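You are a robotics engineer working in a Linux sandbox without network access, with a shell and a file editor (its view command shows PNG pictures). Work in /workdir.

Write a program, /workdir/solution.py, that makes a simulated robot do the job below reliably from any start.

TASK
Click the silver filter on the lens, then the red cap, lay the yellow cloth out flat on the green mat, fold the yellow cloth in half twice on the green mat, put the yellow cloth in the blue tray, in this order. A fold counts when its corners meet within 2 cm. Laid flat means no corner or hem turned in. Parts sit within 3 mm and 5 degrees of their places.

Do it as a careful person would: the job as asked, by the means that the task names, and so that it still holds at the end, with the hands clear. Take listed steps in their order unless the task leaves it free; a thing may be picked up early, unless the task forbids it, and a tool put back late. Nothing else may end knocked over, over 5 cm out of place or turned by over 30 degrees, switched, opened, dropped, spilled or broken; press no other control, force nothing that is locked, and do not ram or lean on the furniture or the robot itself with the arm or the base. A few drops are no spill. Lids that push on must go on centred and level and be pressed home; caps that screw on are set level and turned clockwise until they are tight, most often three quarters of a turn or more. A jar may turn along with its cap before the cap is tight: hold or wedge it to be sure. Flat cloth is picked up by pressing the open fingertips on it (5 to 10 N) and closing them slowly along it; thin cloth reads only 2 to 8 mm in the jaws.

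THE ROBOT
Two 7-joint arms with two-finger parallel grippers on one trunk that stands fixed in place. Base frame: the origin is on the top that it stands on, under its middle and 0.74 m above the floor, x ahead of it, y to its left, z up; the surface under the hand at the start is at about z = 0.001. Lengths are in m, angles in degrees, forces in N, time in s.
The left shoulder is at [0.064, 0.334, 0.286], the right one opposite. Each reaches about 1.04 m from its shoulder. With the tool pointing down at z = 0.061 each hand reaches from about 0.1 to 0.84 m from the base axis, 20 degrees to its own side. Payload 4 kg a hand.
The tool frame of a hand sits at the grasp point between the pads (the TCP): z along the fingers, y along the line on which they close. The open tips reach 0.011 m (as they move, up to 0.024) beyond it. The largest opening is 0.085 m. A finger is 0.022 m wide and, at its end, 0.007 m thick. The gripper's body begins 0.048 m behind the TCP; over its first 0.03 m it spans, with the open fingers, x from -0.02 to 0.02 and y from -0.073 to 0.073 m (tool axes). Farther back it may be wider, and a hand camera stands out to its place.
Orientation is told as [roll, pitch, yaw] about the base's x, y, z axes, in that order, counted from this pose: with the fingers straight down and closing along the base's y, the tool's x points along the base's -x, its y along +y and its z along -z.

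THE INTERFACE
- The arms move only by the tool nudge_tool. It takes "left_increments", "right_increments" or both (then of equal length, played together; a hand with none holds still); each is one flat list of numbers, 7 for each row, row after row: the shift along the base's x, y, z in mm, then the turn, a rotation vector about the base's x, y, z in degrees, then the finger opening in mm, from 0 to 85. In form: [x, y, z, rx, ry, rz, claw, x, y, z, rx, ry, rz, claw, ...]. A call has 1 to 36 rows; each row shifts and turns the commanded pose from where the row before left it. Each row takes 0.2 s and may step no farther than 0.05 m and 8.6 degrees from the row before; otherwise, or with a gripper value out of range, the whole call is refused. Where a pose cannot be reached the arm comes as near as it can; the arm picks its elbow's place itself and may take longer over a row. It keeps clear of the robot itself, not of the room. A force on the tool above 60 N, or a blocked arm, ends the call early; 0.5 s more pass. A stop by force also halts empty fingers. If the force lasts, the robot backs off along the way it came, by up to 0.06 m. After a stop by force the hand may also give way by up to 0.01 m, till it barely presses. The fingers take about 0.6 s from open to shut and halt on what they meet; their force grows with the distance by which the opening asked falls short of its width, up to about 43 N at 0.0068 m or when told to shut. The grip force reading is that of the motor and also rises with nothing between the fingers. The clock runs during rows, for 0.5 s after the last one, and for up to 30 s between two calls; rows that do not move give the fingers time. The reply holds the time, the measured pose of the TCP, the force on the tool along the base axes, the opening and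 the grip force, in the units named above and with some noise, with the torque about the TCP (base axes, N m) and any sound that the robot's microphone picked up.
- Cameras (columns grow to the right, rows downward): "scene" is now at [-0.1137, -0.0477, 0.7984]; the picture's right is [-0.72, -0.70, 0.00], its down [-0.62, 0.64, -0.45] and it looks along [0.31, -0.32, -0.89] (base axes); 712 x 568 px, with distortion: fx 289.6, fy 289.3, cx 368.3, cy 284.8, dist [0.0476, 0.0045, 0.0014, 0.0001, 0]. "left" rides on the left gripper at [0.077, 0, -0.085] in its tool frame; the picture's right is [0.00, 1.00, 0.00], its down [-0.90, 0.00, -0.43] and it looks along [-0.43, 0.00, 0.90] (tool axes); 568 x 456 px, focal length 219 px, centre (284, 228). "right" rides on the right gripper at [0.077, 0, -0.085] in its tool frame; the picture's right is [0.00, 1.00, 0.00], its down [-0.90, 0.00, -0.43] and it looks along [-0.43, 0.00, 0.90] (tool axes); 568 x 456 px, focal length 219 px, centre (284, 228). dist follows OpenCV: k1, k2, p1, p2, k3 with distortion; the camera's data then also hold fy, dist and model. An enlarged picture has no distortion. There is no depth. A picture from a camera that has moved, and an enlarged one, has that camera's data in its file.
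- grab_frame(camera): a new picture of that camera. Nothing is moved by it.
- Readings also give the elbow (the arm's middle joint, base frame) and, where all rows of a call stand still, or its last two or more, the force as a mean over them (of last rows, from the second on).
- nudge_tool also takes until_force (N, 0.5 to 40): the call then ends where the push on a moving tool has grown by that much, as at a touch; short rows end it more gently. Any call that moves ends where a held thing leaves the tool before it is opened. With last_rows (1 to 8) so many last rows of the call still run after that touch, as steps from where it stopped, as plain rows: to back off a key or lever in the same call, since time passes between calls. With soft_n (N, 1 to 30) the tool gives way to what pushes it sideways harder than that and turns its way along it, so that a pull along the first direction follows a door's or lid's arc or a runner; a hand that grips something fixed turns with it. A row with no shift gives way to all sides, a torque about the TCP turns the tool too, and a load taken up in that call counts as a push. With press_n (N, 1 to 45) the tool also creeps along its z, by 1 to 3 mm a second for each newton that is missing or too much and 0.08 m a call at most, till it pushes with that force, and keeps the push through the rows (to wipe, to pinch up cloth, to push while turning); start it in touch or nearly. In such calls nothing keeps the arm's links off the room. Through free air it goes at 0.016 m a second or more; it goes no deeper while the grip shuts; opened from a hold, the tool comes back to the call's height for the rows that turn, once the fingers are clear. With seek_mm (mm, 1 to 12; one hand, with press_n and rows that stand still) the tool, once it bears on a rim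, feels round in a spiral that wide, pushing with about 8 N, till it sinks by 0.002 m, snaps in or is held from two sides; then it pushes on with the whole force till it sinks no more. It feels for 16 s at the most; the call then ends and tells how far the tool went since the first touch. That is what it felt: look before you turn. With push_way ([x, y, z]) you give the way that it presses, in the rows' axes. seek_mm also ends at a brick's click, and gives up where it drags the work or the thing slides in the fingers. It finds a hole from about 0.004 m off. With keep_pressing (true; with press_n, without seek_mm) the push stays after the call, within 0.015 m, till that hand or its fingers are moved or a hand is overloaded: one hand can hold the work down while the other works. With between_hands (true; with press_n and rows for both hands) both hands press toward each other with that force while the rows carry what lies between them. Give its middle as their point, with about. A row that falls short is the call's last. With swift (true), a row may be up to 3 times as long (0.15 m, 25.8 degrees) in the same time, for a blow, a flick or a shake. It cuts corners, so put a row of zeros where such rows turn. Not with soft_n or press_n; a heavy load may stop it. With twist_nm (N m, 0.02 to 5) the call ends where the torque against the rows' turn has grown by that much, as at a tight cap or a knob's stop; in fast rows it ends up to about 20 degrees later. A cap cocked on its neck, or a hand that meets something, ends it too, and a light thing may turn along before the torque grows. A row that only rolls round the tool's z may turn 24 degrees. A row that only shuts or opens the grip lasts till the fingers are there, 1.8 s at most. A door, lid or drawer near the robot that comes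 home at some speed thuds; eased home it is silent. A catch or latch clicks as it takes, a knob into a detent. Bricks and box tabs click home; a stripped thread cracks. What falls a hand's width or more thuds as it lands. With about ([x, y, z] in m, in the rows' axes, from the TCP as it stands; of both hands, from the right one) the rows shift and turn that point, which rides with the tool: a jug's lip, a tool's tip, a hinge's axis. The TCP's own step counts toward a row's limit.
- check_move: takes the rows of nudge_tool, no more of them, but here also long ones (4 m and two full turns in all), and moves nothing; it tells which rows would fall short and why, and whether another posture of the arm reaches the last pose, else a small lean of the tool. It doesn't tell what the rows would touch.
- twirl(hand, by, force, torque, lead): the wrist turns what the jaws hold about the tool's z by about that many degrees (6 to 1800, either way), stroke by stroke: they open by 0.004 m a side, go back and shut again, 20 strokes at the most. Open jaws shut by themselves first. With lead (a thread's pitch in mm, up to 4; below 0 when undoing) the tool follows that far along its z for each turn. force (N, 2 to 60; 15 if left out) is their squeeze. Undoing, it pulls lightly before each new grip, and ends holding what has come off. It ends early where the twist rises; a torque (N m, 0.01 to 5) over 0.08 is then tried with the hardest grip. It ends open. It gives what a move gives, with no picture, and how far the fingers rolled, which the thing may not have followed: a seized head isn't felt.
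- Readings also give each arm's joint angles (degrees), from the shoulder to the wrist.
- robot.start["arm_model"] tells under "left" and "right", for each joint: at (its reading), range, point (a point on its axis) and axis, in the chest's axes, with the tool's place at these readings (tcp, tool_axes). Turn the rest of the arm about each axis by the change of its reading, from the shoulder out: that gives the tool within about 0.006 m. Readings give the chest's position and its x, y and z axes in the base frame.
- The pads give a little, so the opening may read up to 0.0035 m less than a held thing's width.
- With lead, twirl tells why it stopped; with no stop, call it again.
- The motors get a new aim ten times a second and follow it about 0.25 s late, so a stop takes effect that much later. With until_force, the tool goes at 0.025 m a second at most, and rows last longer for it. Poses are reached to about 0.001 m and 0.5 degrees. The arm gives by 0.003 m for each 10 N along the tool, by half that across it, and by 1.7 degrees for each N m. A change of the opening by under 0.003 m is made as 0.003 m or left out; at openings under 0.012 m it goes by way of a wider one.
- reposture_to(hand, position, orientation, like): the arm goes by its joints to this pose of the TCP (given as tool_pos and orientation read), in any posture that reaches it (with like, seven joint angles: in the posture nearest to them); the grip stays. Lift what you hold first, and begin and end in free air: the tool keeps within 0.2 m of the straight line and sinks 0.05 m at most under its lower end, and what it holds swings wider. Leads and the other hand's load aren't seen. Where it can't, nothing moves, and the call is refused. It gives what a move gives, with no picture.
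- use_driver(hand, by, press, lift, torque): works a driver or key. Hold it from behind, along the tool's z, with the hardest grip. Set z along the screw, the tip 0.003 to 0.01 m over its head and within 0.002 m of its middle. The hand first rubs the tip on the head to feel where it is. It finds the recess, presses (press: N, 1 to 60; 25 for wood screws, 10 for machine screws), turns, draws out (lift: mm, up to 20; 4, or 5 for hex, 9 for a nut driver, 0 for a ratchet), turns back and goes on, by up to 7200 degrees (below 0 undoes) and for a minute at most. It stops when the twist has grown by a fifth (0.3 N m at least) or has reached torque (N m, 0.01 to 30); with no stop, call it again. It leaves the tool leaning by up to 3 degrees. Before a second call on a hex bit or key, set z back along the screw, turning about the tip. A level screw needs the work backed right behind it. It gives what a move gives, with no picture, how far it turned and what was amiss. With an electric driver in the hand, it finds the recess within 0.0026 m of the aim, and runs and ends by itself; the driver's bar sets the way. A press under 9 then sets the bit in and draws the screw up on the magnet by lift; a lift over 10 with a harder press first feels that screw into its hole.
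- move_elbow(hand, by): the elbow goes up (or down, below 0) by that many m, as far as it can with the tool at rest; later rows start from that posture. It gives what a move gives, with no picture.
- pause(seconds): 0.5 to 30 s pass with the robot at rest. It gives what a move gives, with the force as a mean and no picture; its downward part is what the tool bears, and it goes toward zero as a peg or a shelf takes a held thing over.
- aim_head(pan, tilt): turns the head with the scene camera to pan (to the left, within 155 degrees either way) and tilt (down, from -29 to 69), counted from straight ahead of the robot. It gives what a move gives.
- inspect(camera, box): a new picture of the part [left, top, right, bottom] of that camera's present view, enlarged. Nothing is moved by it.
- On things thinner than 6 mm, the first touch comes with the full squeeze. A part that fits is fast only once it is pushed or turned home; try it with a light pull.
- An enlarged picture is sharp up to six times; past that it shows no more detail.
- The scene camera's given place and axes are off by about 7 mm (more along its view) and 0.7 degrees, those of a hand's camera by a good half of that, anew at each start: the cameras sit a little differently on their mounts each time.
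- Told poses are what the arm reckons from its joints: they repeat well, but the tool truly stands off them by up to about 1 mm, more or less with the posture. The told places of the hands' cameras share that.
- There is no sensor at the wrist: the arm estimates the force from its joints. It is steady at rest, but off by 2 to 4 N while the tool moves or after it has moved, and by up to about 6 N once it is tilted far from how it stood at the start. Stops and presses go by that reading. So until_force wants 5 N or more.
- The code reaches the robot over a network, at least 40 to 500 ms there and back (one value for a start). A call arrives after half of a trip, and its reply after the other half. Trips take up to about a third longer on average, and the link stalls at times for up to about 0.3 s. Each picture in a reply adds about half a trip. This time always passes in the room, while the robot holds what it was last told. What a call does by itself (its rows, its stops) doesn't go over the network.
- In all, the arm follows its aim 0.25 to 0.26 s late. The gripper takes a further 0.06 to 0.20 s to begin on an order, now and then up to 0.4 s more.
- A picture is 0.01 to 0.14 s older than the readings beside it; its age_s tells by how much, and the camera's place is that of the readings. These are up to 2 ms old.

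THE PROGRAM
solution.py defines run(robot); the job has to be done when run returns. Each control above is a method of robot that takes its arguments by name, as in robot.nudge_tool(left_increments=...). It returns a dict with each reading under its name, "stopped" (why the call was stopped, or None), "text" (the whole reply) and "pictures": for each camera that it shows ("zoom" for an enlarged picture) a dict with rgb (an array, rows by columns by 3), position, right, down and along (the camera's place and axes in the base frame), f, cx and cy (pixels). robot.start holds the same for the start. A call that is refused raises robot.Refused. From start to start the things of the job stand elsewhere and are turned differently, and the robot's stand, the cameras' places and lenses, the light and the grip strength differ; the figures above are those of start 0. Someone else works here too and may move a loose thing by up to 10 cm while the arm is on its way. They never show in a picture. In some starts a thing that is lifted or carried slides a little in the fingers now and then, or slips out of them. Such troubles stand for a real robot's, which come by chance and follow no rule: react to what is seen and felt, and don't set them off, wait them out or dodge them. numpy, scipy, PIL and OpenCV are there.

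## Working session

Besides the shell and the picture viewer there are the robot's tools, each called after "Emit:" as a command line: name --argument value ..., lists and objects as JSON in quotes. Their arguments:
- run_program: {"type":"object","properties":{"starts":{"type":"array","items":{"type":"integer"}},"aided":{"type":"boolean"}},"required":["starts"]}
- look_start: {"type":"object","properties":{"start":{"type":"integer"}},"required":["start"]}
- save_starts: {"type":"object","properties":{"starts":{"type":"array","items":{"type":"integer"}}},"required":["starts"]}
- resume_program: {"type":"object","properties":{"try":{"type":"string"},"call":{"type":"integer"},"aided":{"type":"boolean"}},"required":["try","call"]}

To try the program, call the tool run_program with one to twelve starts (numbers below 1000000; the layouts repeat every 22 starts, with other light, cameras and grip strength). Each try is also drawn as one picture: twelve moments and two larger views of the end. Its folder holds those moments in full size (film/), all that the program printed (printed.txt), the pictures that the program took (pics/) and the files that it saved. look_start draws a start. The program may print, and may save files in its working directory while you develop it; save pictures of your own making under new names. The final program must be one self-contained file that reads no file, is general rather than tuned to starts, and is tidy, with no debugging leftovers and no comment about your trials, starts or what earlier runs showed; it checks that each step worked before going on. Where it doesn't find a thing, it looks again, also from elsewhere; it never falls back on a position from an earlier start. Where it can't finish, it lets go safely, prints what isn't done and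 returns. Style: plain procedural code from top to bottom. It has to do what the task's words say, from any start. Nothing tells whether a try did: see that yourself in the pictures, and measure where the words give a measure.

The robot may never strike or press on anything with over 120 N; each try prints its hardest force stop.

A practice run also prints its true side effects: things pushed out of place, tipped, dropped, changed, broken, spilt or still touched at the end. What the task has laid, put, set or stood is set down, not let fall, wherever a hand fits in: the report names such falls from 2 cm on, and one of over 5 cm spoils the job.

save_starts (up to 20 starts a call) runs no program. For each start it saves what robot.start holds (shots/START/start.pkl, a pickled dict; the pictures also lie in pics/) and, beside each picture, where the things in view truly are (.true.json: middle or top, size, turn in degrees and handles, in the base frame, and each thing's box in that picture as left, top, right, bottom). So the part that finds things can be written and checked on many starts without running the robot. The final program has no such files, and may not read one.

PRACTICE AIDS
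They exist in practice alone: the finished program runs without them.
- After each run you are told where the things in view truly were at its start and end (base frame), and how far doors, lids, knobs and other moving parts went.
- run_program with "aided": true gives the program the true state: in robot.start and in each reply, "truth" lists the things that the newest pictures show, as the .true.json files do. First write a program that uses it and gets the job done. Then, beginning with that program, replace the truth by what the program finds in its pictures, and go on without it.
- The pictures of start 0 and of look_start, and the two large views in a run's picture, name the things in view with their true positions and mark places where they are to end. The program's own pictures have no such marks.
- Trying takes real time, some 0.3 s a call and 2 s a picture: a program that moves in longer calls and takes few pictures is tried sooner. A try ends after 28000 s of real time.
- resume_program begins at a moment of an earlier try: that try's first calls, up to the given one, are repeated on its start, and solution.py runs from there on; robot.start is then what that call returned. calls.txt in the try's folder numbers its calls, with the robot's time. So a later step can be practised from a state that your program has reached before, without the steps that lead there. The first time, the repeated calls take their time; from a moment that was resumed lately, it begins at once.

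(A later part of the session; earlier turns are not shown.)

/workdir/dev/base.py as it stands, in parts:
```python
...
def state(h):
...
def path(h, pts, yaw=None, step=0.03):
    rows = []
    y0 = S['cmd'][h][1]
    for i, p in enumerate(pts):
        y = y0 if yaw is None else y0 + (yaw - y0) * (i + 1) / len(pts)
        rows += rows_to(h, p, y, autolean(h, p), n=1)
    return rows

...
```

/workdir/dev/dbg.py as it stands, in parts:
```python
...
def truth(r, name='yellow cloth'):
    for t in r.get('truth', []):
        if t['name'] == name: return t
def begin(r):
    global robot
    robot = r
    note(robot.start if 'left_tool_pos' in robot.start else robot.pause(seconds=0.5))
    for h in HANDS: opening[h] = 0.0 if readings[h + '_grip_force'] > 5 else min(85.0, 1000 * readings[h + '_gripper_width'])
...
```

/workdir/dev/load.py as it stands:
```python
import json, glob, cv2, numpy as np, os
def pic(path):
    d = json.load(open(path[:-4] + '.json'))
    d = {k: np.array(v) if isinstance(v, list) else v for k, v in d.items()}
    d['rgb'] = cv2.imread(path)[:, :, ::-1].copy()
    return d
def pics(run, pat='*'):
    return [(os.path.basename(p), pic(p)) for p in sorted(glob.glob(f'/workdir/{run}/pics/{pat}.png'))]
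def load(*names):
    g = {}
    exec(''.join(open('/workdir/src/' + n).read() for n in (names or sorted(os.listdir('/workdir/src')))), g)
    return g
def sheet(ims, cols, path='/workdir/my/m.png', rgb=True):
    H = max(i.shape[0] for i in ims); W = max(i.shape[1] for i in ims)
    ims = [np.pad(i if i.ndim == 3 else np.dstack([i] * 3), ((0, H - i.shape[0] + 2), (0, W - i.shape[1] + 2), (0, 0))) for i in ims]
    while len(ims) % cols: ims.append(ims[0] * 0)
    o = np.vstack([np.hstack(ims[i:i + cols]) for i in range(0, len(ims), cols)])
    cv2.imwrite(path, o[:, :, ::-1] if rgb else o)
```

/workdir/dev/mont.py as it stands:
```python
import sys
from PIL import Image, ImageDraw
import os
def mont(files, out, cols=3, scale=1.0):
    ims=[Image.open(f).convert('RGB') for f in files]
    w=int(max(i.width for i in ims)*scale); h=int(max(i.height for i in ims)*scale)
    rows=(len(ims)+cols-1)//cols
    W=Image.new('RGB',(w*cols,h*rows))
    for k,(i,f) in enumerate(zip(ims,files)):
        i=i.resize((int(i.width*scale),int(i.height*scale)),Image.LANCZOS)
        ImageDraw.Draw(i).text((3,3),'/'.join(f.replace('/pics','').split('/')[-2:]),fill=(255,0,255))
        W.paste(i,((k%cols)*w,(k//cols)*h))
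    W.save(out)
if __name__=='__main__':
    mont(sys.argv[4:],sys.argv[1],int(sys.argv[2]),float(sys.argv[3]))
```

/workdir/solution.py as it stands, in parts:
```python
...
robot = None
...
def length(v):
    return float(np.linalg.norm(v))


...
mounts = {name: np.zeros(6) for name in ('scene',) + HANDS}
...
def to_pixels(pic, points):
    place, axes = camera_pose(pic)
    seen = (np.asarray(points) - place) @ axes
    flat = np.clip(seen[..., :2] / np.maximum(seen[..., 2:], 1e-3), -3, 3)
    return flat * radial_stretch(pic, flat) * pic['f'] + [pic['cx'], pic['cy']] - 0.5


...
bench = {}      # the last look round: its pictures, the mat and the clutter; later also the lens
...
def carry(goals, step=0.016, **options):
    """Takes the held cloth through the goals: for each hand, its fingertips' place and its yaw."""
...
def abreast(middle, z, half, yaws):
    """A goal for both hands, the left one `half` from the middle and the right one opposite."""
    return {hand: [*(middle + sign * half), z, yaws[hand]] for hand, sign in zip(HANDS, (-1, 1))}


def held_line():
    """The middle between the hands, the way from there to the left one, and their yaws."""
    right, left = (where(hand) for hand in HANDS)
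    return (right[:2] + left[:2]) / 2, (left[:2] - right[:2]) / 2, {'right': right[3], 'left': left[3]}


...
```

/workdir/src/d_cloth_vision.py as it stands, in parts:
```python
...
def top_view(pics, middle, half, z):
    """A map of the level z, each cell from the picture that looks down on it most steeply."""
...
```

Emit:
run_program --starts '[0,4,18,21]' --aided true

```text
start 0: the program ran to its end; ended at 163 s after 54 calls; force stops 0; side effects: none; picture: runs/044_start0/film.png
truly, at the start (base frame, m): zoom lens middle [0.356, -0.072, 0.033], turned 12.0 degrees; silver filter middle [0.258, -0.094, 0.011], turned -125.0 degrees; red cap middle [0.036, -0.14, 0.008], turned 4.0 degrees; yellow cloth middle [0.236, -0.431, 0.012], its own corners [[0.076, -0.447, 0.014], [0.157, -0.63, 0.003], [0.346, -0.377, 0.003], [0.374, -0.277, 0.01]], 43% lying open; green mat top [0.228, -0.43, 0.002], turned 90.0 degrees; lens tray top [0.14, -0.83, 0.004], turned -93.0 degrees; dust blower middle [0.568, -0.37, 0.063], turned 90.0 degrees; white stock carton middle [0.558, -0.6, 0.038], turned -84.0 degrees; dusting brush middle [0.548, -0.481, 0.004], turned -65.0 degrees; white stock carton middle [0.57, -0.678, 0.038], turned -93.0 degrees; white stock carton middle [0.563, -0.24, 0.03], turned -86.0 degrees; white stock carton middle [0.558, -0.756, 0.038], turned -88.0 degrees
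truly, at the end (base frame, m): zoom lens middle [0.356, -0.072, 0.033], turned 12.0 degrees; silver filter middle [0.258, -0.094, 0.011], turned -125.0 degrees; red cap middle [0.036, -0.14, 0.008], turned 4.0 degrees; yellow cloth middle [0.339, -0.341, 0.008], its own corners [[0.149, -0.483, 0.011], [0.423, -0.515, 0.003], [0.371, -0.213, 0.003], [0.261, -0.161, 0.003]], 70% lying open; green mat top [0.228, -0.43, 0.002], turned 90.0 degrees; lens tray top [0.14, -0.83, 0.004], turned -93.0 degrees; wiring chart middle [0.517, 0.315, 0.133], turned -90.0 degrees; dust blower middle [0.568, -0.37, 0.063], turned 90.0 degrees; dusting brush middle [0.548, -0.481, 0.004], turned -65.0 degrees; white stock carton middle [0.558, -0.6, 0.038], turned -84.0 degrees; blue patch plug middle [0.138, 0.095, 0.008], turned -25.0 degrees; white stock carton middle [0.563, -0.24, 0.03], turned -86.0 degrees; green patch plug middle [0.103, 0.12, 0.008], turned -25.0 degrees
  TRUE  [[0.076, -0.447, 0.014], [0.157, -0.63, 0.003], [0.346, -0.377, 0.003], [0.374, -0.277, 0.01]] 0.43 0.03
area 0.44 False
pair [([0.073, -0.447], -13, 91), ([0.376, -0.28], -162, 88)] 61 False
  14 plan_pinches (np.float64(1.7), [[0.116, -0.457, 0.002, 87, 1, 22], [0.333, -0.294, 0.002, 108, 0, 0]])
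  47 carry (True, 0.264, [(0.0024, 0.1), (0.0031, -2.3)])
  49 carry (False, 0.265, [(0.0024, 1.3), (0.0031, -2.7)])
  64 carry (True, 0.264, [(0.0024, 2.0), (0.0031, -5.2)])
  TRUE  [[0.159, -0.534, 0.004], [0.421, -0.521, 0.003], [0.331, -0.203, 0.003], [0.205, -0.213, 0.01]] 0.71 0.036
area 0.74 False
pair [([0.443, -0.525], 139, 92), ([0.334, -0.187], -119, 127)] -18 True
  93 plan_pinches (np.float64(0.0), [[0.411, -0.497, 0.002, 229, 0, 0], [0.314, -0.224, 0.002, -29, 0, 0]])
  118 carry (True, 0.26, [(0.002, -0.6), (0.0017, 0.6)])
  120 carry (True, 0.268, [(0.002, -0.8), (0.0017, -0.2)])
  134 carry (True, 0.266, [(0.002, -1.3), (0.0017, 0.4)])
  TRUE  [[0.149, -0.483, 0.011], [0.423, -0.515, 0.003], [0.371, -0.213, 0.003], [0.261, -0.161, 0.003]] 0.7 0.04
area 0.73 False
pair [([0.148, -0.486], 34, 94), ([0.45, -0.53], 112, 95)] 98 True
  162 plan_pinches (np.float64(22131.2), [[0.183, -0.462, 0.002, 114, -6, 13], [0.434, -0.491, 0.002, 192, 35, 7]])
TROUBLE the corners are out of reach

start 4: the program ran to its end; ended at 187 s after 63 calls; force stops 0; side effects: lens cloth is still touched; picture: runs/044_start4/film.png
truly, at the start (base frame, m): zoom lens middle [0.031, -0.12, 0.033], turned -42.0 degrees; silver filter middle [0.328, -0.086, 0.011], turned -64.0 degrees; red cap middle [0.101, -0.037, 0.007], turned -78.0 degrees; yellow cloth middle [0.281, -0.451, 0.012], its own corners [[0.162, -0.557, 0.015], [0.334, -0.659, 0.003], [0.341, -0.345, 0.003], [0.305, -0.246, 0.011]], 42% lying open; green mat top [0.228, -0.43, 0.002], turned 90.0 degrees; lens tray top [0.108, -0.834, 0.004], turned -89.0 degrees; white stock carton middle [0.558, -0.6, 0.038], turned -84.0 degrees; dust blower middle [0.568, -0.37, 0.063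], turned 90.0 degrees; dusting brush middle [0.548, -0.481, 0.004], turned -65.0 degrees; white stock carton middle [0.57, -0.678, 0.038], turned -93.0 degrees; white stock carton middle [0.563, -0.24, 0.03], turned -86.0 degrees; white stock carton middle [0.558, -0.756, 0.038], turned -88.0 degrees; wiring chart middle [0.517, 0.315, 0.133], turned -90.0 degrees
truly, at the end (base frame, m): zoom lens middle [0.031, -0.12, 0.033], turned -42.0 degrees; silver filter middle [0.328, -0.086, 0.011], turned -64.0 degrees; red cap middle [0.101, -0.037, 0.007], turned -78.0 degrees; yellow cloth middle [0.24, -0.346, 0.024], its own corners [[0.204, -0.517, 0.01], [0.208, -0.225, 0.007], [0.327, -0.201, 0.047], [0.338, -0.464, 0.039]], 57% lying open; green mat top [0.228, -0.43, 0.002], turned 90.0 degrees; lens tray top [0.108, -0.834, 0.004], turned -89.0 degrees; white stock carton middle [0.563, -0.24, 0.03], turned -86.0 degrees; dusting brush middle [0.548, -0.481, 0.004], turned -65.0 degrees; white stock carton middle [0.558, -0.6, 0.038], turned -84.0 degrees; dust blower middle [0.568, -0.37, 0.063], turned 90.0 degrees; white stock carton middle [0.57, -0.678, 0.038], turned -93.0 degrees; blue patch plug middle [0.138, 0.095, 0.008], turned -25.0 degrees; white stock carton middle [0.558, -0.756, 0.038], turned -88.0 degrees; yellow patch plug middle [0.068, 0.075, 0.008], turned -25.0 degrees; green patch plug middle [0.103, 0.12, 0.008], turned -25.0 degrees; blue tray middle [0.108, -0.834, 0.014], turned -89.0 degrees
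  TRUE  [[0.162, -0.557, 0.015], [0.334, -0.659, 0.003], [0.341, -0.345, 0.003], [0.305, -0.246, 0.011]] 0.42 0.031
area 0.43 False
pair [([0.159, -0.557], 24, 91), ([0.306, -0.248], -132, 80)] 26 False
  14 plan_pinches (np.float64(0.3), [[0.2, -0.538, 0.002, 114, 0, 0], [0.277, -0.281, 0.002, -42, 0, 0]])
  42 carry (True, 0.266, [(0.0019, 1.0), (0.0032, -1.4)])
  43 carry (True, 0.284, [(0.0026, 2.7), (0.0035, -4.7)])
  57 carry (True, 0.283, [(0.0026, 2.9), (0.0035, -5.6)])
  TRUE  [[0.115, -0.49, 0.003], [0.448, -0.457, 0.003], [0.327, -0.187, 0.004], [0.207, -0.203, 0.022]] 0.71 0.045
area 0.73 False
pair [([0.116, -0.489], 36, 118), ([0.447, -0.456], 166, 105)] 84 False
  83 plan_pinches (np.float64(3.4), [[0.152, -0.463, 0.002, 126, -9, 13], [0.404, -0.445, 0.002, 96, 3, -28]])
  108 carry (True, 0.241, [(0.0026, 1.1), (0.0077, -1.7)])
  110 carry (False, 0.241, [(0.0026, -1.3), (0.0077, -2.3)])
  126 carry (True, 0.241, [(0.0026, 3.1), (0.007, -2.5)])
  TRUE  [[0.192, -0.516, 0.006], [0.192, -0.225, 0.005], [0.34, -0.177, 0.003], [0.365, -0.493, 0.003]] 0.67 0.044
area 0.69 False
pair [([0.366, -0.495], 154, 90), ([0.349, -0.163], -121, 119)] -3 True
  159 plan_pinches (np.float64(0.0), [[0.328, -0.476, 0.002, 244, 0, 0], [0.327, -0.199, 0.002, -31, 0, 0]])
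  miss left [0.322, -0.219, 0.074, -30, 0, 0] 0.0016 2.1
TROUBLE the cloth has slipped from the fingers

start 18: the program ran to its end; ended at 93 s after 31 calls; force stops 0; side effects: none; picture: runs/044_start18/film.png
truly, at the start (base frame, m): zoom lens middle [0.27, 0.001, 0.033], turned -32.0 degrees; silver filter middle [0.131, 0.046, 0.011], turned -63.0 degrees; red cap middle [0.123, -0.033, 0.007], turned 92.0 degrees; yellow cloth middle [0.273, -0.311, 0.012], its own corners [[0.165, -0.428, 0.015], [0.347, -0.512, 0.003], [0.32, -0.197, 0.003], [0.274, -0.104, 0.01]], 43% lying open; green mat top [0.228, -0.33, 0.002], turned 90.0 degrees; lens tray top [0.137, -0.74, 0.004], turned -87.0 degrees; white stock carton middle [0.558, -0.5, 0.038], turned -84.0 degrees; white stock carton middle [0.57, -0.578, 0.038], turned -93.0 degrees; white stock carton middle [0.563, -0.14, 0.03], turned -86.0 degrees; white stock carton middle [0.558, -0.656, 0.038], turned -88.0 degrees; dusting brush middle [0.548, -0.381, 0.004], turned -65.0 degrees; dust blower middle [0.568, -0.27, 0.063], turned 90.0 degrees; white stock carton middle [0.57, -0.734, 0.038], turned -99.0 degrees
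truly, at the end (base frame, m): zoom lens middle [0.27, 0.001, 0.033], turned -32.0 degrees; silver filter middle [0.131, 0.046, 0.011], turned -63.0 degrees; red cap middle [0.123, -0.033, 0.007], turned 92.0 degrees; yellow cloth middle [0.284, -0.307, 0.009], its own corners [[0.147, -0.501, 0.003], [0.443, -0.455, 0.003], [0.323, -0.16, 0.005], [0.195, -0.16, 0.023]], 71% lying open; green mat top [0.228, -0.33, 0.002], turned 90.0 degrees; lens tray top [0.137, -0.74, 0.004], turned -87.0 degrees; wiring chart middle [0.517, 0.415, 0.133], turned -90.0 degrees; white stock carton middle [0.558, -0.5, 0.038], turned -84.0 degrees; blue patch plug middle [0.138, 0.195, 0.008], turned -25.0 degrees; dusting brush middle [0.548, -0.381, 0.004], turned -65.0 degrees; dust blower middle [0.568, -0.27, 0.063], turned 90.0 degrees; green patch plug middle [0.103, 0.22, 0.008], turned -25.0 degrees; white stock carton middle [0.57, -0.578, 0.038], turned -93.0 degrees; yellow patch plug middle [0.068, 0.175, 0.008], turned -25.0 degrees
  TRUE  [[0.165, -0.428, 0.015], [0.347, -0.512, 0.003], [0.32, -0.197, 0.003], [0.274, -0.104, 0.01]] 0.43 0.03
area 0.44 False
pair [([0.162, -0.428], 30, 97), ([0.276, -0.106], -126, 81)] 20 False
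  14 plan_pinches (np.float64(1.1), [[0.201, -0.405, 0.002, 120, -9, 16], [0.25, -0.142, 0.002, 144, 0, 0]])
  46 carry (True, 0.269, [(0.0019, 0.6), (0.0027, 1.6)])
  47 carry (True, 0.286, [(0.0019, 2.6), (0.0027, -0.3)])
  61 carry (True, 0.285, [(0.0019, 1.4), (0.0027, -1.1)])
  TRUE  [[0.147, -0.501, 0.003], [0.443, -0.455, 0.003], [0.323, -0.16, 0.005], [0.195, -0.16, 0.023]] 0.71 0.039
area 0.74 False
pair [([0.147, -0.501], 39, 98), ([0.442, -0.455], 132, 102)] 81 True
  91 plan_pinches (np.float64(2403.4), [[0.18, -0.474, 0.002, 129, -7, 9], [0.414, -0.424, 0.002, 52, -22, -28]])
TROUBLE the corners are out of reach

start 21: the program crashed; ended at 10 s after 4 calls; force stops 0; side effects: none; picture: runs/044_start21/film.png
truly, at the start (base frame, m): zoom lens middle [0.221, -0.414, 0.033], turned -91.0 degrees; silver filter middle [0.351, -0.466, 0.011], turned 24.0 degrees; red cap middle [0.262, -0.517, 0.007], turned 67.0 degrees; yellow cloth middle [0.142, -0.064, 0.012], its own corners [[0.24, 0.064, 0.015], [0.051, 0.131, 0.003], [0.105, -0.181, 0.003], [0.16, -0.269, 0.011]], 43% lying open; green mat top [0.172, -0.07, 0.002], turned -90.0 degrees; lens tray top [0.306, 0.344, 0.004], turned 88.0 degrees; red patch plug middle [0.402, -0.585, 0.008], turned 155.0 degrees; white patch plug middle [0.367, -0.63, 0.008], turned 155.0 degrees; yellow patch plug middle [0.332, -0.575, 0.008], turned 155.0 degrees; green patch plug middle [0.297, -0.62, 0.008], turned 155.0 degrees; blue patch plug middle [0.262, -0.595, 0.008], turned 155.0 degrees
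truly, at the end (base frame, m): zoom lens middle [0.221, -0.414, 0.033], turned -91.0 degrees; silver filter middle [0.351, -0.466, 0.011], turned 24.0 degrees; red cap middle [0.262, -0.517, 0.007], turned 67.0 degrees; yellow cloth middle [0.142, -0.064, 0.012], its own corners [[0.24, 0.064, 0.015], [0.051, 0.131, 0.003], [0.105, -0.181, 0.003], [0.16, -0.269, 0.011]], 43% lying open; green mat top [0.172, -0.07, 0.002], turned -90.0 degrees; lens tray top [0.306, 0.344, 0.004], turned 88.0 degrees; blue tray middle [0.306, 0.344, 0.014], turned 88.0 degrees
Traceback (most recent call last):
  File "solution.py", line 984, in run
    O = see_cloth(); tc(); print('area %.2f' % (area_of(O) / SIDE ** 2), lies_flat(O))
  File "solution.py", line 738, in see_cloth
    pics = [overhead('right', (0.3, bench['lane'] + y + shift), 90) for y in (0.15, -0.08)]
            ~~~~~~~~^^^^^^^^^^^^^^^^^^^^^^^^^^^^^^^^^^^^^^^^^^^^^^^
  File "solution.py", line 530, in overhead
    swing(hand, wound(hand, [*place, z, yaw, *(-20 * unit(yaw))]))
    ~~~~~^^^^^^^^^^^^^^^^^^^^^^^^^^^^^^^^^^^^^^^^^^^^^^^^^^^^^^^^^
  File "solution.py", line 178, in swing
    note(robot.reposture_to(hand=hand, position=[float(v) for v in pose[:3] - TCP_TO_TIP * axes[:, 2]],
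         ~~~~~~~~~~~~~~~~~~^^^^^^^^^^^^^^^^^^^^^^^^^^^^^^^^^^^^^^^^^^^^^^^^^^^^^^^^^^^^^^^^^^^^^^^^^^^^
Refused: it found no way there; nothing moved
```

```bash
cd /workdir && ls runs/044_start4/pics runs/044_start4/film && cat > dev/t7.py <<'E'
import sys; sys.path.insert(0,'/workdir/dev')
from load import *
g=load(); globals().update(g)
ims=[]
for run in sys.argv[2:]:
    P=[dict(p,name='right') for n,p in pics('runs/'+run) if 'right' in n][2:]
    P=[p for p in P if p['position'][2]>0.3]
    for a,b in zip(P[::2],P[1::2]):
        pts,v=top_view([a,b],(0.28,(a['position'][1]+b['position'][1])/2-0.09),0.26,0.004); ims.append(v.astype(np.uint8)[::-1].copy())
sheet(ims,int(sys.argv[1]))
E
python3 dev/t7.py 4 044_start0 044_start4 044_start18
```

```text
runs/044_start4/film:
00_0s.png
01_13s.png
02_21s.png
03_40s.png
04_57s.png
05_68s.png
06_92s.png
07_106s.png
08_126s.png
09_155s.png
10_171s.png
11_187s.png

runs/044_start4/pics:
000_left.json
000_left.png
000_right.json
000_right.png
000_scene.json
000_scene.png
004_right.json
004_right.png
006_right.json
006_right.png
009_right.json
009_right.png
010_scene.json
010_scene.png
014_zoom.json
014_zoom.png
018_zoom.json
018_zoom.png
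038_right.json
038_right.png
040_right.json
040_right.png
041_scene.json
041_scene.png
045_zoom.json
045_zoom.png
049_zoom.json
049_zoom.png
068_right.json
068_right.png
070_right.json
070_right.png
071_scene.json
071_scene.png
075_zoom.json
075_zoom.png
078_zoom.json
078_zoom.png
```

View /workdir/my/m.png

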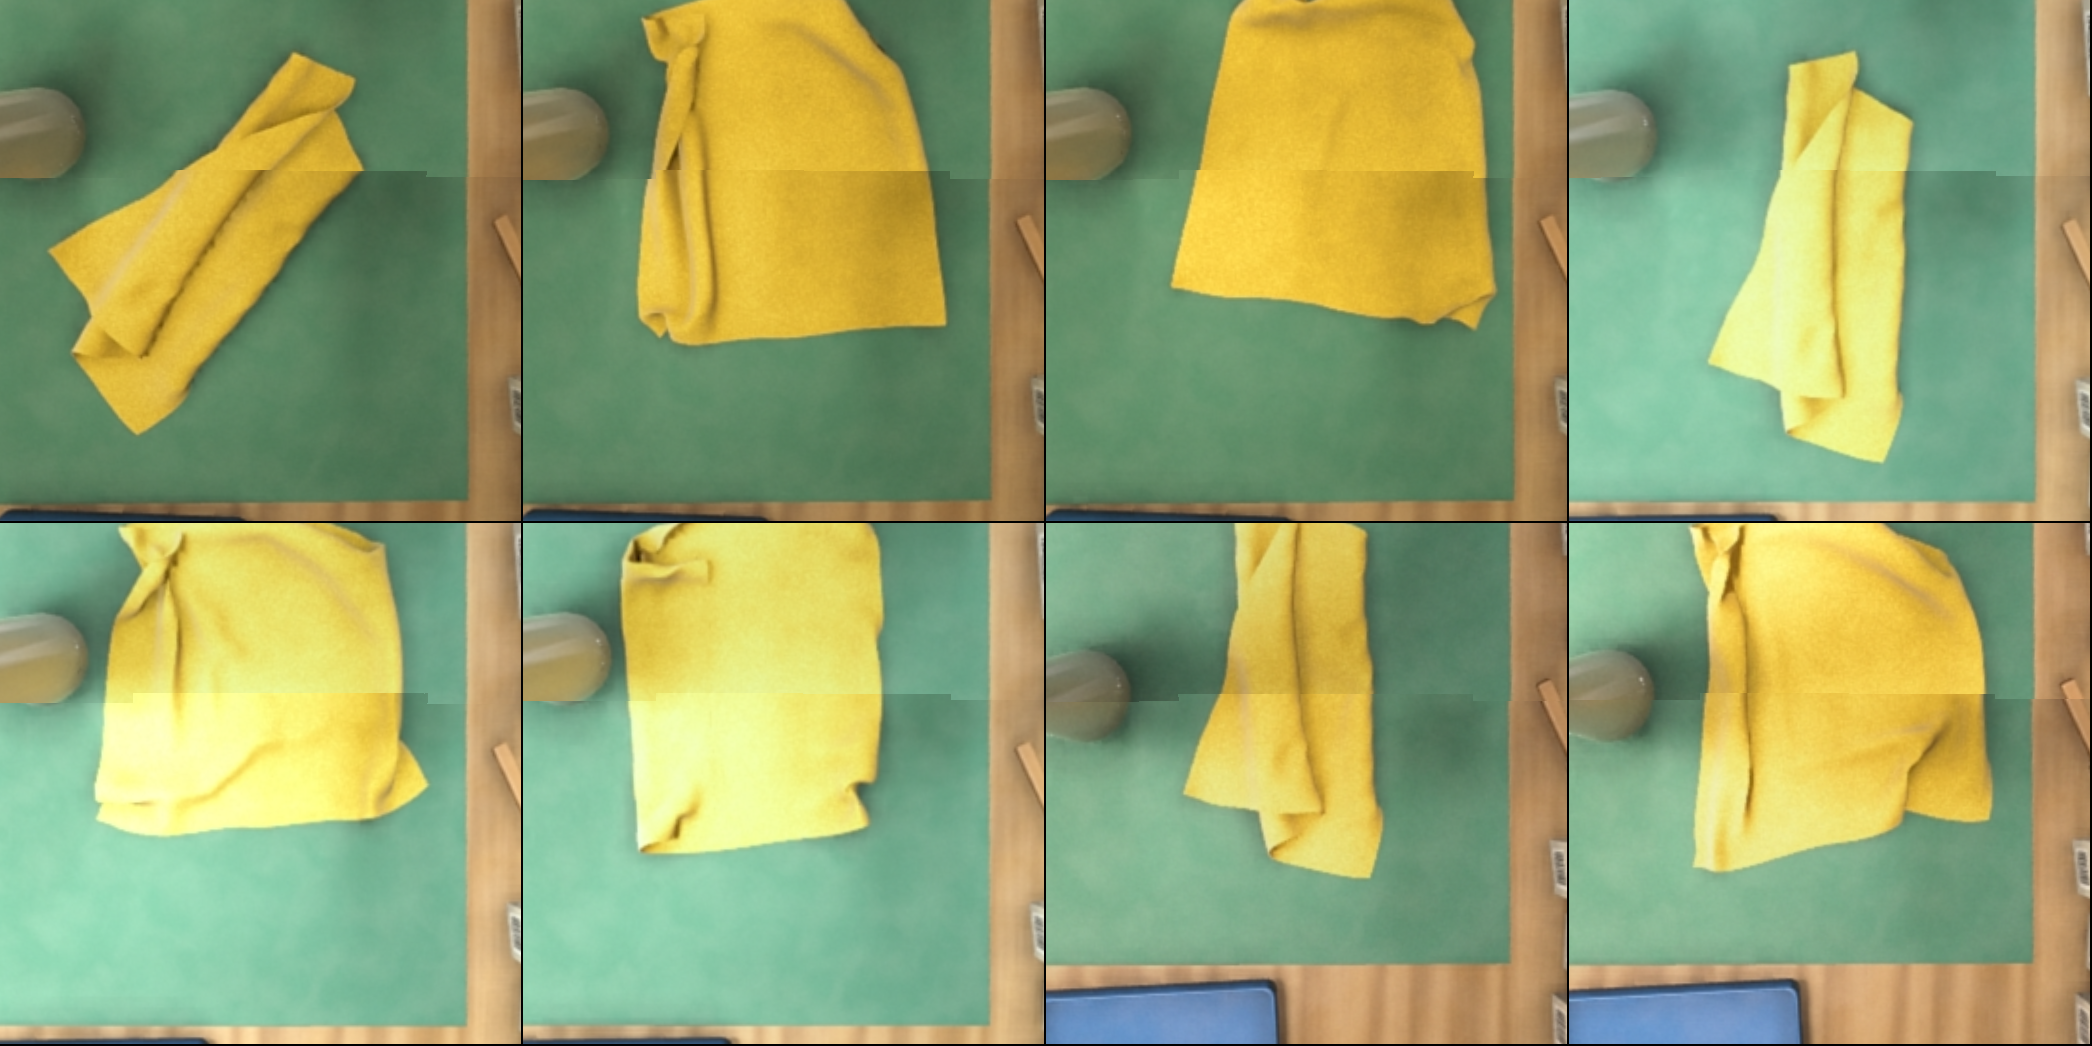

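```bash
cd /workdir && ls runs/008_start0/pics | grep png; cat runs/008_start0/printed.txt | cut -c1-220; python3 dev/mont.py my/m.png 3 1.0 $(ls runs/008_start0/pics/*.png | tail -n +4)
```

```text
000_left.png
000_right.png
000_scene.png
007_zoom.png
011_zoom.png
015_scene.png
016_zoom.png
019_zoom.png
024_zoom.png
029_zoom.png
034_zoom.png
   ! 7.2 ["stopped in row 5 (right hand): the force on the tool changed by as much as was asked; the commanded pose now lies on the row's line, as far along as the tool got"]
touch t 7.2 right [ 0.1227 -0.4649  0.0295] yaw 104.9 [-5.9 22.3] F [-1.4, -2.8, 3.8] w 0.0299 0.1 q [-66.7, 35.6, 4.3, 140.1, -9.2, 27.7, 4.6]
pinch t 13.7 right [ 0.1218 -0.465   0.0302] yaw 104.8 [-5.8 22. ] F [-2.5, -4.6, 6.5] w 0.002 11.0 q [-66.7, 35.3, 4.4, 140.4, -9.1, 27.5, 4.6]
   cloth [[0.101, -0.439, 0.016], [0.157, -0.631, 0.003], [0.345, -0.378, 0.003], [0.368, -0.286, 0.011]] 0.41 top 0.031
   ! 16.1 ["stopped in row 7 (left hand): the force on the tool changed by as much as was asked; the commanded pose now lies on the row's line, as far along as the tool got"]
touch t 16.1 left [ 0.3515 -0.2974  0.0289] yaw 130.1 [ 0.1 -0.1] F [0.8, -0.9, 1.6] w 0.0299 0.0 q [73.1, 70.0, 28.3, 40.2, -27.6, 74.0, -4.7]
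pinch t 22.6 left [ 0.3512 -0.2972  0.0289] yaw 130.3 [ 0.1 -0.2] F [-0.4, 0.4, 6.8] w 0.0031 12.7 q [73.2, 69.9, 28.2, 40.5, -27.5, 73.8, -4.8]
   cloth [[0.101, -0.44, 0.016], [0.157, -0.631, 0.003], [0.345, -0.378, 0.003], [0.356, -0.303, 0.012]] 0.4 top 0.031
d 0.300910277936006
 t 28.8 left [ 0.4452 -0.2147  0.3908] yaw 203.5 [  9.5 -13.7] F [-0.7, -7.4, -0.3] w 0.0037 13.6 q [68.0, 43.2, 46.0, 35.3, -35.1, 92.4, -66.2]
 t 28.8 right [ 0.4504 -0.5185  0.3947] yaw 162.5 [0.1 0.4] F [-0.3, 4.8, -0.5] w 0.0024 11.4 q [-37.3, 17.5, -16.4, 70.2, 4.5, 93.0, 4.3]
   cloth [[0.436, -0.53, 0.348], [0.471, -0.58, 0.093], [0.428, -0.234, 0.066], [0.454, -0.216, 0.374]] 0.13 top 0.384
 t 35.0 left [ 0.1621 -0.2211  0.0476] yaw 203.6 [ 0.3 -0.6] F [0.3, -8.7, -1.4] w 0.0037 14.3 q [101.5, 54.4, 41.3, 82.6, -39.5, 57.3, -74.5]
 t 35.0 right [ 0.1625 -0.5238  0.0425] yaw 162.6 [-10.6   3.9] F [-0.2, 5.6, 2.6] w 0.0024 12.4 q [-54.9, 29.0, -1.6, 139.3, 18.6, 22.3, 18.0]
   cloth [[0.14, -0.534, 0.003], [0.404, -0.573, 0.003], [0.365, -0.228, 0.004], [0.168, -0.218, 0.03]] 0.67 top 0.055
   ! 37.0 ["stopped in row 5 (right hand): the force on the tool changed by as much as was asked; the commanded pose now lies on the row's line, as far along as the tool got"]
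unpinch t 39.9 right [ 0.1629 -0.5235  0.0289] yaw 162.4 [-10.6   3.7] F [-4.2, -1.4, 2.8] w 0.0296 0.0 q [-53.3, 31.7, 0.2, 140.0, 19.8, 18.6, 16.5]
   cloth [[0.129, -0.539, 0.007], [0.399, -0.574, 0.003], [0.365, -0.228, 0.004], [0.168, -0.218, 0.03]] 0.66 top 0.049
   ! 43.5 ["stopped in row 7 (left hand): the force on the tool changed by as much as was asked; the commanded pose now lies on the row's line, as far along as the tool got"]
unpinch t 45.8 left [ 0.1623 -0.221   0.0277] yaw 203.6 [ 0.2 -0.8] F [-0.7, 0.6, 3.0] w 0.0299 0.1 q [100.9, 55.9, 39.9, 83.3, -40.4, 54.8, -73.7]
   cloth [[0.13, -0.534, 0.007], [0.398, -0.575, 0.003], [0.364, -0.227, 0.004], [0.165, -0.211, 0.016]] 0.65 top 0.047
   cloth [[0.13, -0.534, 0.007], [0.398, -0.575, 0.003], [0.364, -0.227, 0.004], [0.165, -0.211, 0.016]] 0.65 top 0.047
```

View /workdir/my/m.png

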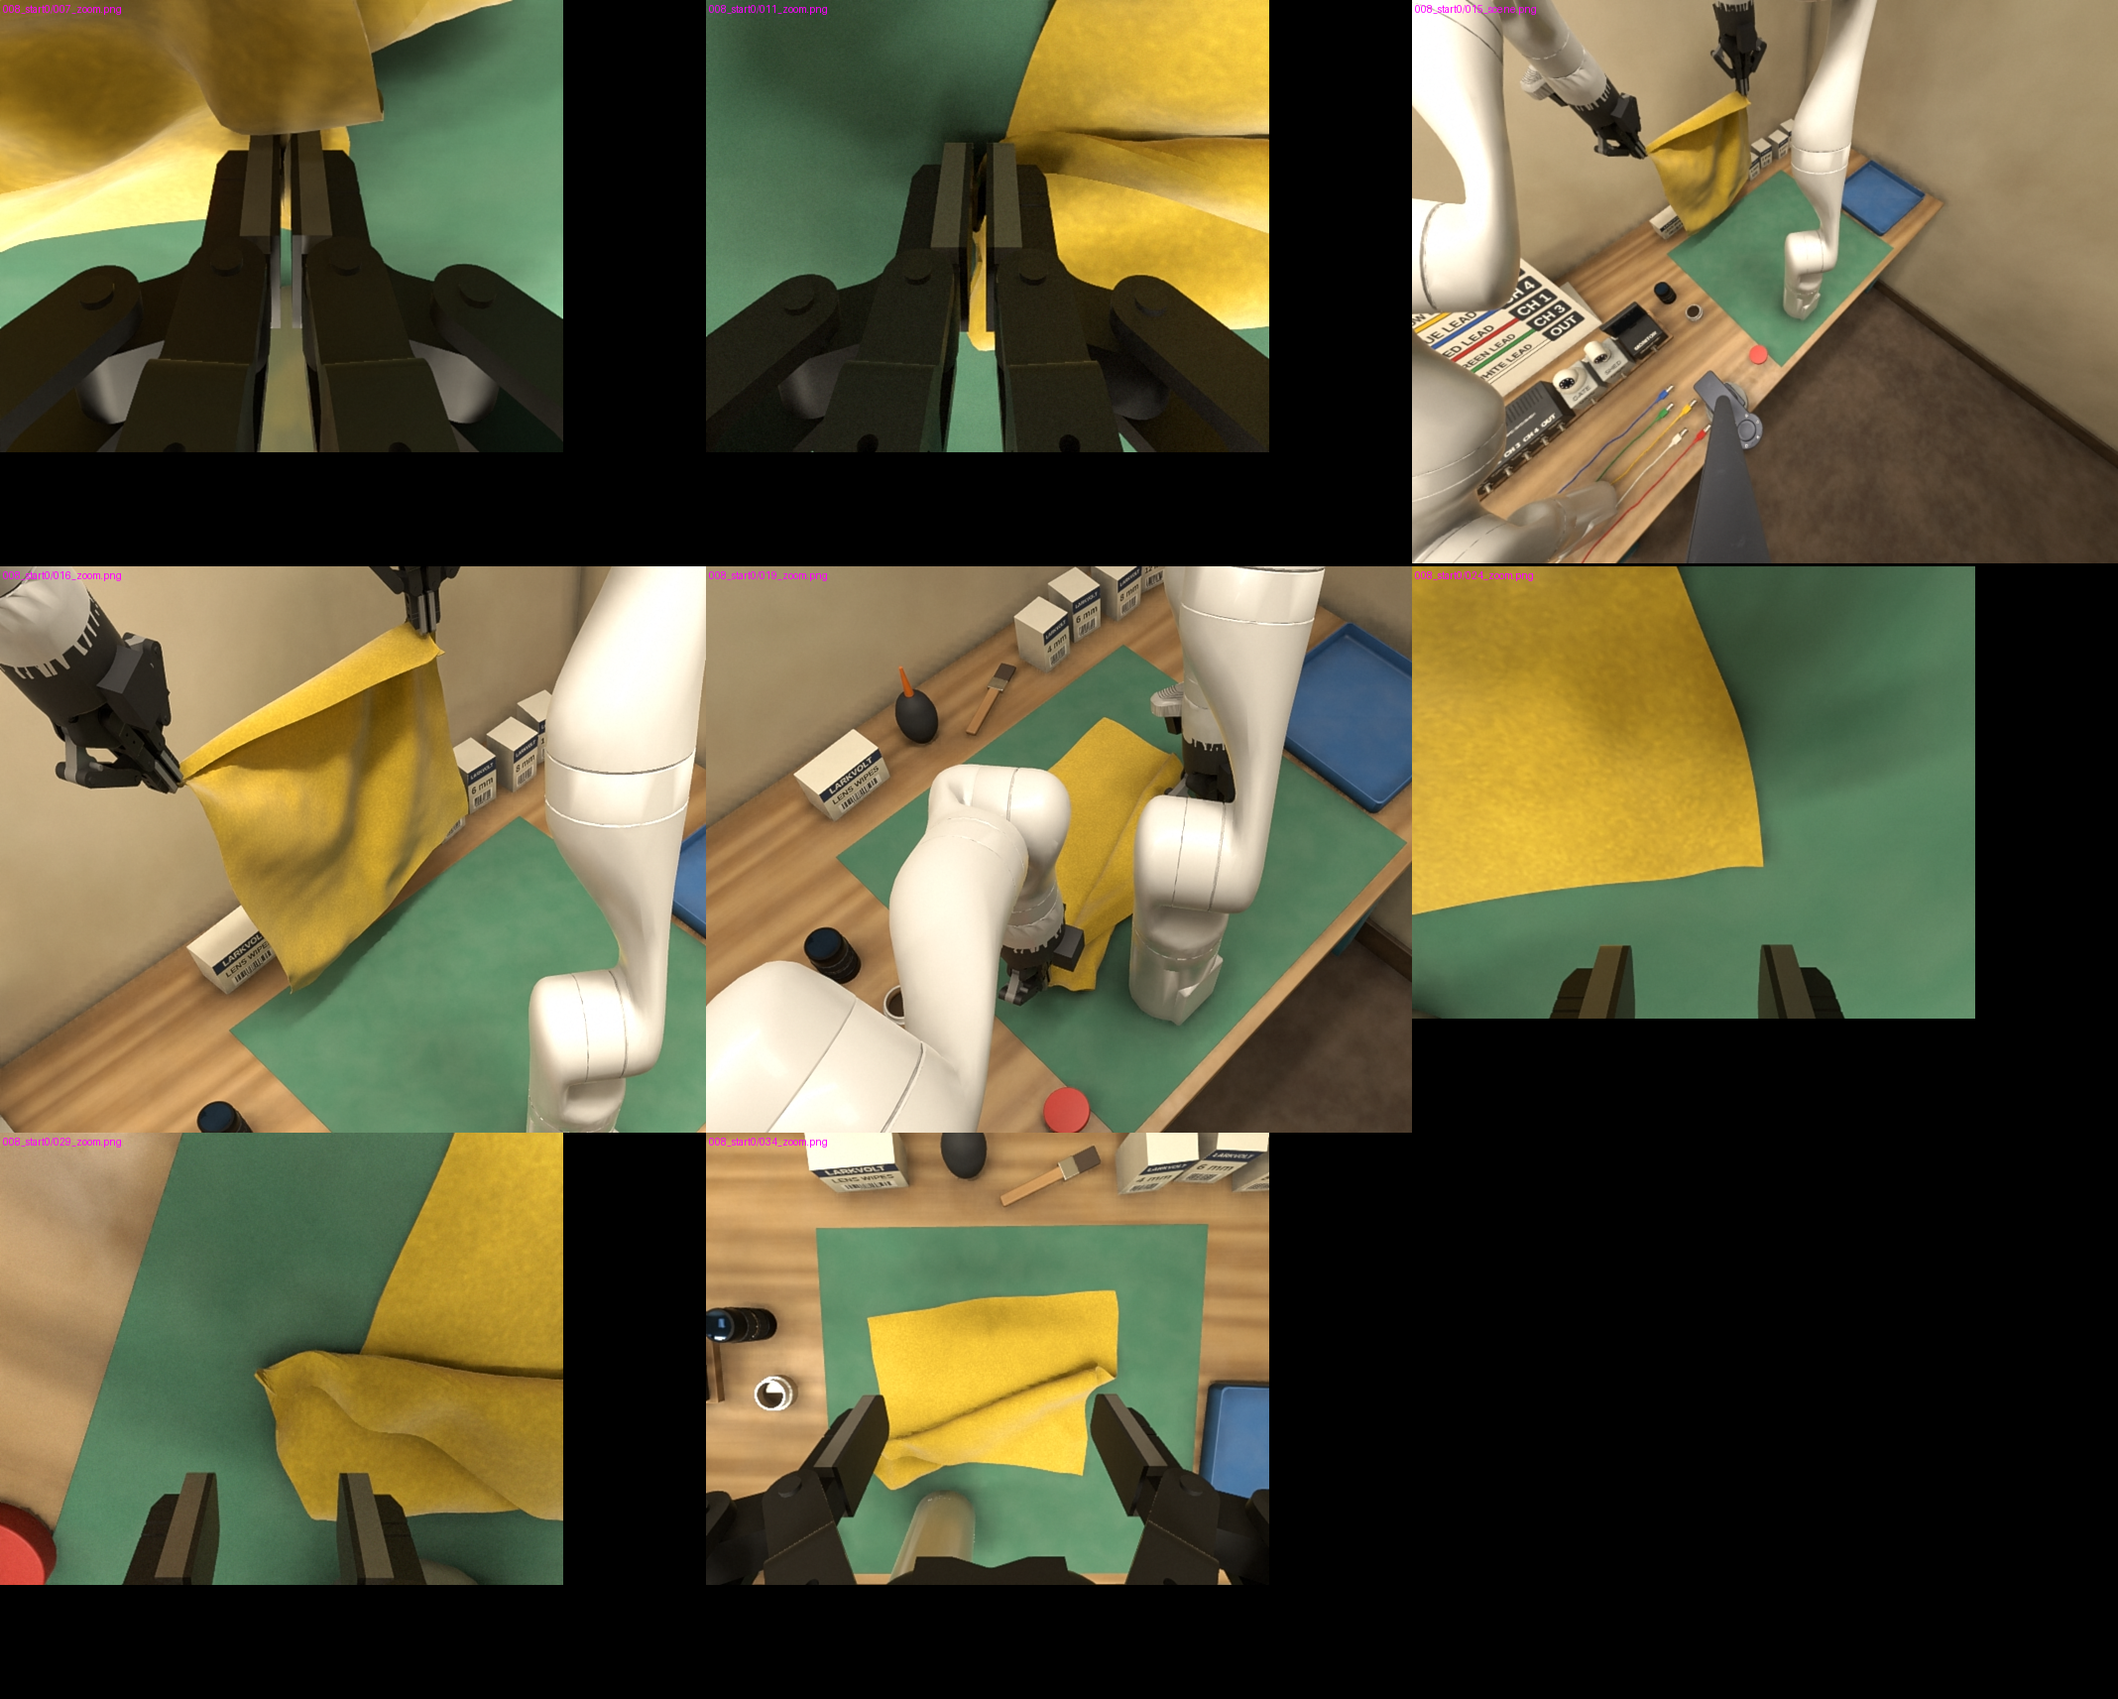

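```bash
cd /workdir && sed -n 1,32p runs/044_start4/calls.txt | cut -c1-150; ls runs/044_start4
```

```text
1 3.6 s reposture_to
2 6.4 s reposture_to
3 6.7 s grab_frame
4 9.1 s reposture_to
5 9.3 s grab_frame
6 13.5 s reposture_to
7 13.7 s grab_frame
8 14.8 s grab_frame
9 21.5 s reposture_to
10 22.6 s nudge_tool
11 22.9 s inspect
12 27.8 s reposture_to
13 29.0 s nudge_tool
14 29.2 s inspect
15 31.7 s nudge_tool
16 39.7 s nudge_tool
17 41.7 s nudge_tool
18 43.4 s nudge_tool
19 51.8 s nudge_tool
20 57.2 s nudge_tool
21 60.2 s nudge_tool
22 61.5 s nudge_tool
23 62.8 s nudge_tool
24 66.9 s reposture_to
25 68.3 s nudge_tool
26 70.0 s nudge_tool
27 78.7 s reposture_to
28 79.0 s grab_frame
29 83.0 s reposture_to
30 83.2 s grab_frame
31 84.4 s grab_frame
32 91.7 s reposture_to
calls.txt
film
film.png
pics
printed.txt
solution.py
```

```bash
cd /workdir && cat >> dev/dbg.py <<'E'
import pickle, zlib, base64
def save_state():
    pickle.dump(({k: v for k, v in bench.items() if k != 'pics'}, mounts), open('state.pkl', 'wb'))
def restore():
    b, m = pickle.loads(zlib.decompress(base64.b64decode(STATE)))
    bench.update(b); mounts.update(m)
def scene_zoom(p, mag=2.5):
    P = dict(robot.grab_frame(camera='scene')['pictures']['scene'], name='scene') if 'SC' not in globals() else SC
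    globals()['SC'] = P
    u = to_pixels(P, np.array(p, float)); s = np.array([712, 568]) / mag
    c = np.clip(u - s / 2, 0, [712, 568] - s)
    t = truth(robot.inspect(camera='scene', box=[int(v) for v in (*c, *(c + s))]))
    if t: print('  TRUE', t['own_corners'], t['lies_open'], t['top_z'])
E
cat > dev/mk.sh <<'E'
#!/bin/bash
# mk.sh [experiment [run whose state is embedded]] : builds solution.py
cd /workdir
if [ -z "$1" ]; then cat src/*.py > solution.py; else cat src/*.py dev/dbg.py dev/$1.py > solution.py; fi
if [ -n "$2" ]; then python3 -c "
import zlib,base64,glob
print('STATE =', base64.b64encode(zlib.compress(open(glob.glob('runs/$2/**/state.pkl', recursive=True)[0],'rb').read())))" >> solution.py; fi
if [ -n "$3" ]; then echo "$3" >> solution.py; fi
python3 -m py_compile solution.py
E
cat > dev/st.py <<'E'
import sys, pickle; sys.path.insert(0,'/workdir/dev')
from load import *
for run in sys.argv[1:]:
    g=load()
    P=[dict(p,name=n[4:-4]) for n,p in pics('runs/'+run)[:4]]
    b=g['bench']; b.update(mat=g['calibrate'](P,g['rough_mat'](P)),clutter=g['clutter'](P)); b['lens']=g['find_part']('lens',P)
    if b['lens'] is None: del b['lens']
    g['choose_workplace'](); print(b['mat'],b.get('lens'),b['lane'],b['far'])
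    pickle.dump((b,g['mounts']),open(f'runs/{run}/state.pkl','wb'))
E
python3 dev/st.py 044_start0 044_start4 044_start18
cat > dev/q4.py <<'E'
def run(r):
    begin(r); restore()
    lane, far = bench['lane'], bench['far']
    middle, half, yaws = held_line()
    half = np.array([0, length(half)])
    yaws = {h: y + TURN for h, y in yaws.items()}
    for k, part in enumerate(TRACK):
        carry([abreast(np.array([x, lane]), z, half, yaws) for x, z in part], STEP[k])
        scene_zoom([0.4, lane, 0.1], 2.5)
STEP = [0.025, 0.016, 0.016]
E
dev/mk.sh q4 044_start4 "TURN=26; TRACK=[[(0.3,0.2),(0.49,0.37),(0.49,0.33)],[(0.26,0.2)],[(0.15,0.02)]]"
```

```text
[ 0.22854386 -0.43109766 -0.07532901  0.51770268  0.53761321] [ 0.35442308 -0.07557692] -0.36729105716388666 0.46739520411748336
[ 0.22760718 -0.42989562  0.14551981  0.5217211   0.54134382] None -0.3642237106666909 0.4684677334605245
[ 0.22755973 -0.32964435 -0.05123993  0.52096129  0.54068087] [0.269375 0.0025  ] -0.33 0.46804037226485584
```

Emit:
resume_program --try "runs/044_start4" --call 18 --aided true

```text
start 4: the program crashed; ended at 54 s after 4 calls; force stops 0; side effects: lens cloth is still touched; picture: runs/045_start4/film.png
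truly, at the start (base frame, m): zoom lens middle [0.031, -0.12, 0.033], turned -42.0 degrees; silver filter middle [0.328, -0.086, 0.011], turned -64.0 degrees; red cap middle [0.101, -0.037, 0.007], turned -78.0 degrees; yellow cloth middle [0.281, -0.451, 0.012], its own corners [[0.162, -0.557, 0.015], [0.334, -0.659, 0.003], [0.341, -0.345, 0.003], [0.305, -0.246, 0.011]], 42% lying open; green mat top [0.228, -0.43, 0.002], turned 90.0 degrees; lens tray top [0.108, -0.834, 0.004], turned -89.0 degrees; white stock carton middle [0.558, -0.6, 0.038], turned -84.0 degrees; dust blower middle [0.568, -0.37, 0.063], turned 90.0 degrees; dusting brush middle [0.548, -0.481, 0.004], turned -65.0 degrees; white stock carton middle [0.57, -0.678, 0.038], turned -93.0 degrees; white stock carton middle [0.563, -0.24, 0.03], turned -86.0 degrees; white stock carton middle [0.558, -0.756, 0.038], turned -88.0 degrees; wiring chart middle [0.517, 0.315, 0.133], turned -90.0 degrees
truly, at the end (base frame, m): zoom lens middle [0.031, -0.12, 0.033], turned -42.0 degrees; silver filter middle [0.328, -0.086, 0.011], turned -64.0 degrees; red cap middle [0.101, -0.037, 0.007], turned -78.0 degrees; yellow cloth middle [0.368, -0.283, 0.077], its own corners [[0.318, -0.372, 0.004], [0.434, -0.451, 0.003], [0.343, -0.18, 0.003], [0.34, -0.196, 0.227]], 25% lying open; green mat top [0.228, -0.43, 0.002], turned 90.0 degrees; lens tray top [0.108, -0.834, 0.004], turned -89.0 degrees; white stock carton middle [0.563, -0.24, 0.03], turned -86.0 degrees; white stock carton middle [0.558, -0.6, 0.038], turned -84.0 degrees; dusting brush middle [0.548, -0.481, 0.004], turned -65.0 degrees; dust blower middle [0.568, -0.37, 0.063], turned 90.0 degrees; white stock carton middle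 [0.57, -0.678, 0.038], turned -93.0 degrees; white stock carton middle [0.558, -0.756, 0.038], turned -88.0 degrees; blue patch plug middle [0.138, 0.095, 0.008], turned -25.0 degrees
  TRUE [[0.453, -0.509, 0.329], [0.484, -0.482, 0.007], [0.451, -0.15, 0.07], [0.501, -0.197, 0.319]] 0.12 0.352
   ! 54.2 ['stopped in row 15 (right hand): the held thing left the tool; the commanded pose is now the measured one']
Traceback (most recent call last):
  File "solution.py", line 992, in run
    carry([abreast(np.array([x, lane]), z, half, yaws) for x, z in part], STEP[k])
    ~~~~~^^^^^^^^^^^^^^^^^^^^^^^^^^^^^^^^^^^^^^^^^^^^^^^^^^^^^^^^^^^^^^^^^^^^^^^^^
  File "solution.py", line 865, in carry
    raise Trouble('the cloth has slipped from the fingers')
<run_path>.Trouble: the cloth has slipped from the fingers
```

```bash
cd /workdir && python3 dev/mont.py my/m.png 3 0.8 runs/045_start4/pics/*zoom.png runs/045_start4/film/{08,11}*.png; ls runs/045_start4/film runs/045_start4/pics
```

```text
runs/045_start4/film:
00_0s.png
01_6s.png
02_6s.png
03_13s.png
04_21s.png
05_28s.png
06_28s.png
07_40s.png
08_50s.png
09_50s.png
10_50s.png
11_54s.png

runs/045_start4/pics:
027_scene.json
027_scene.png
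028_zoom.json
028_zoom.png
```

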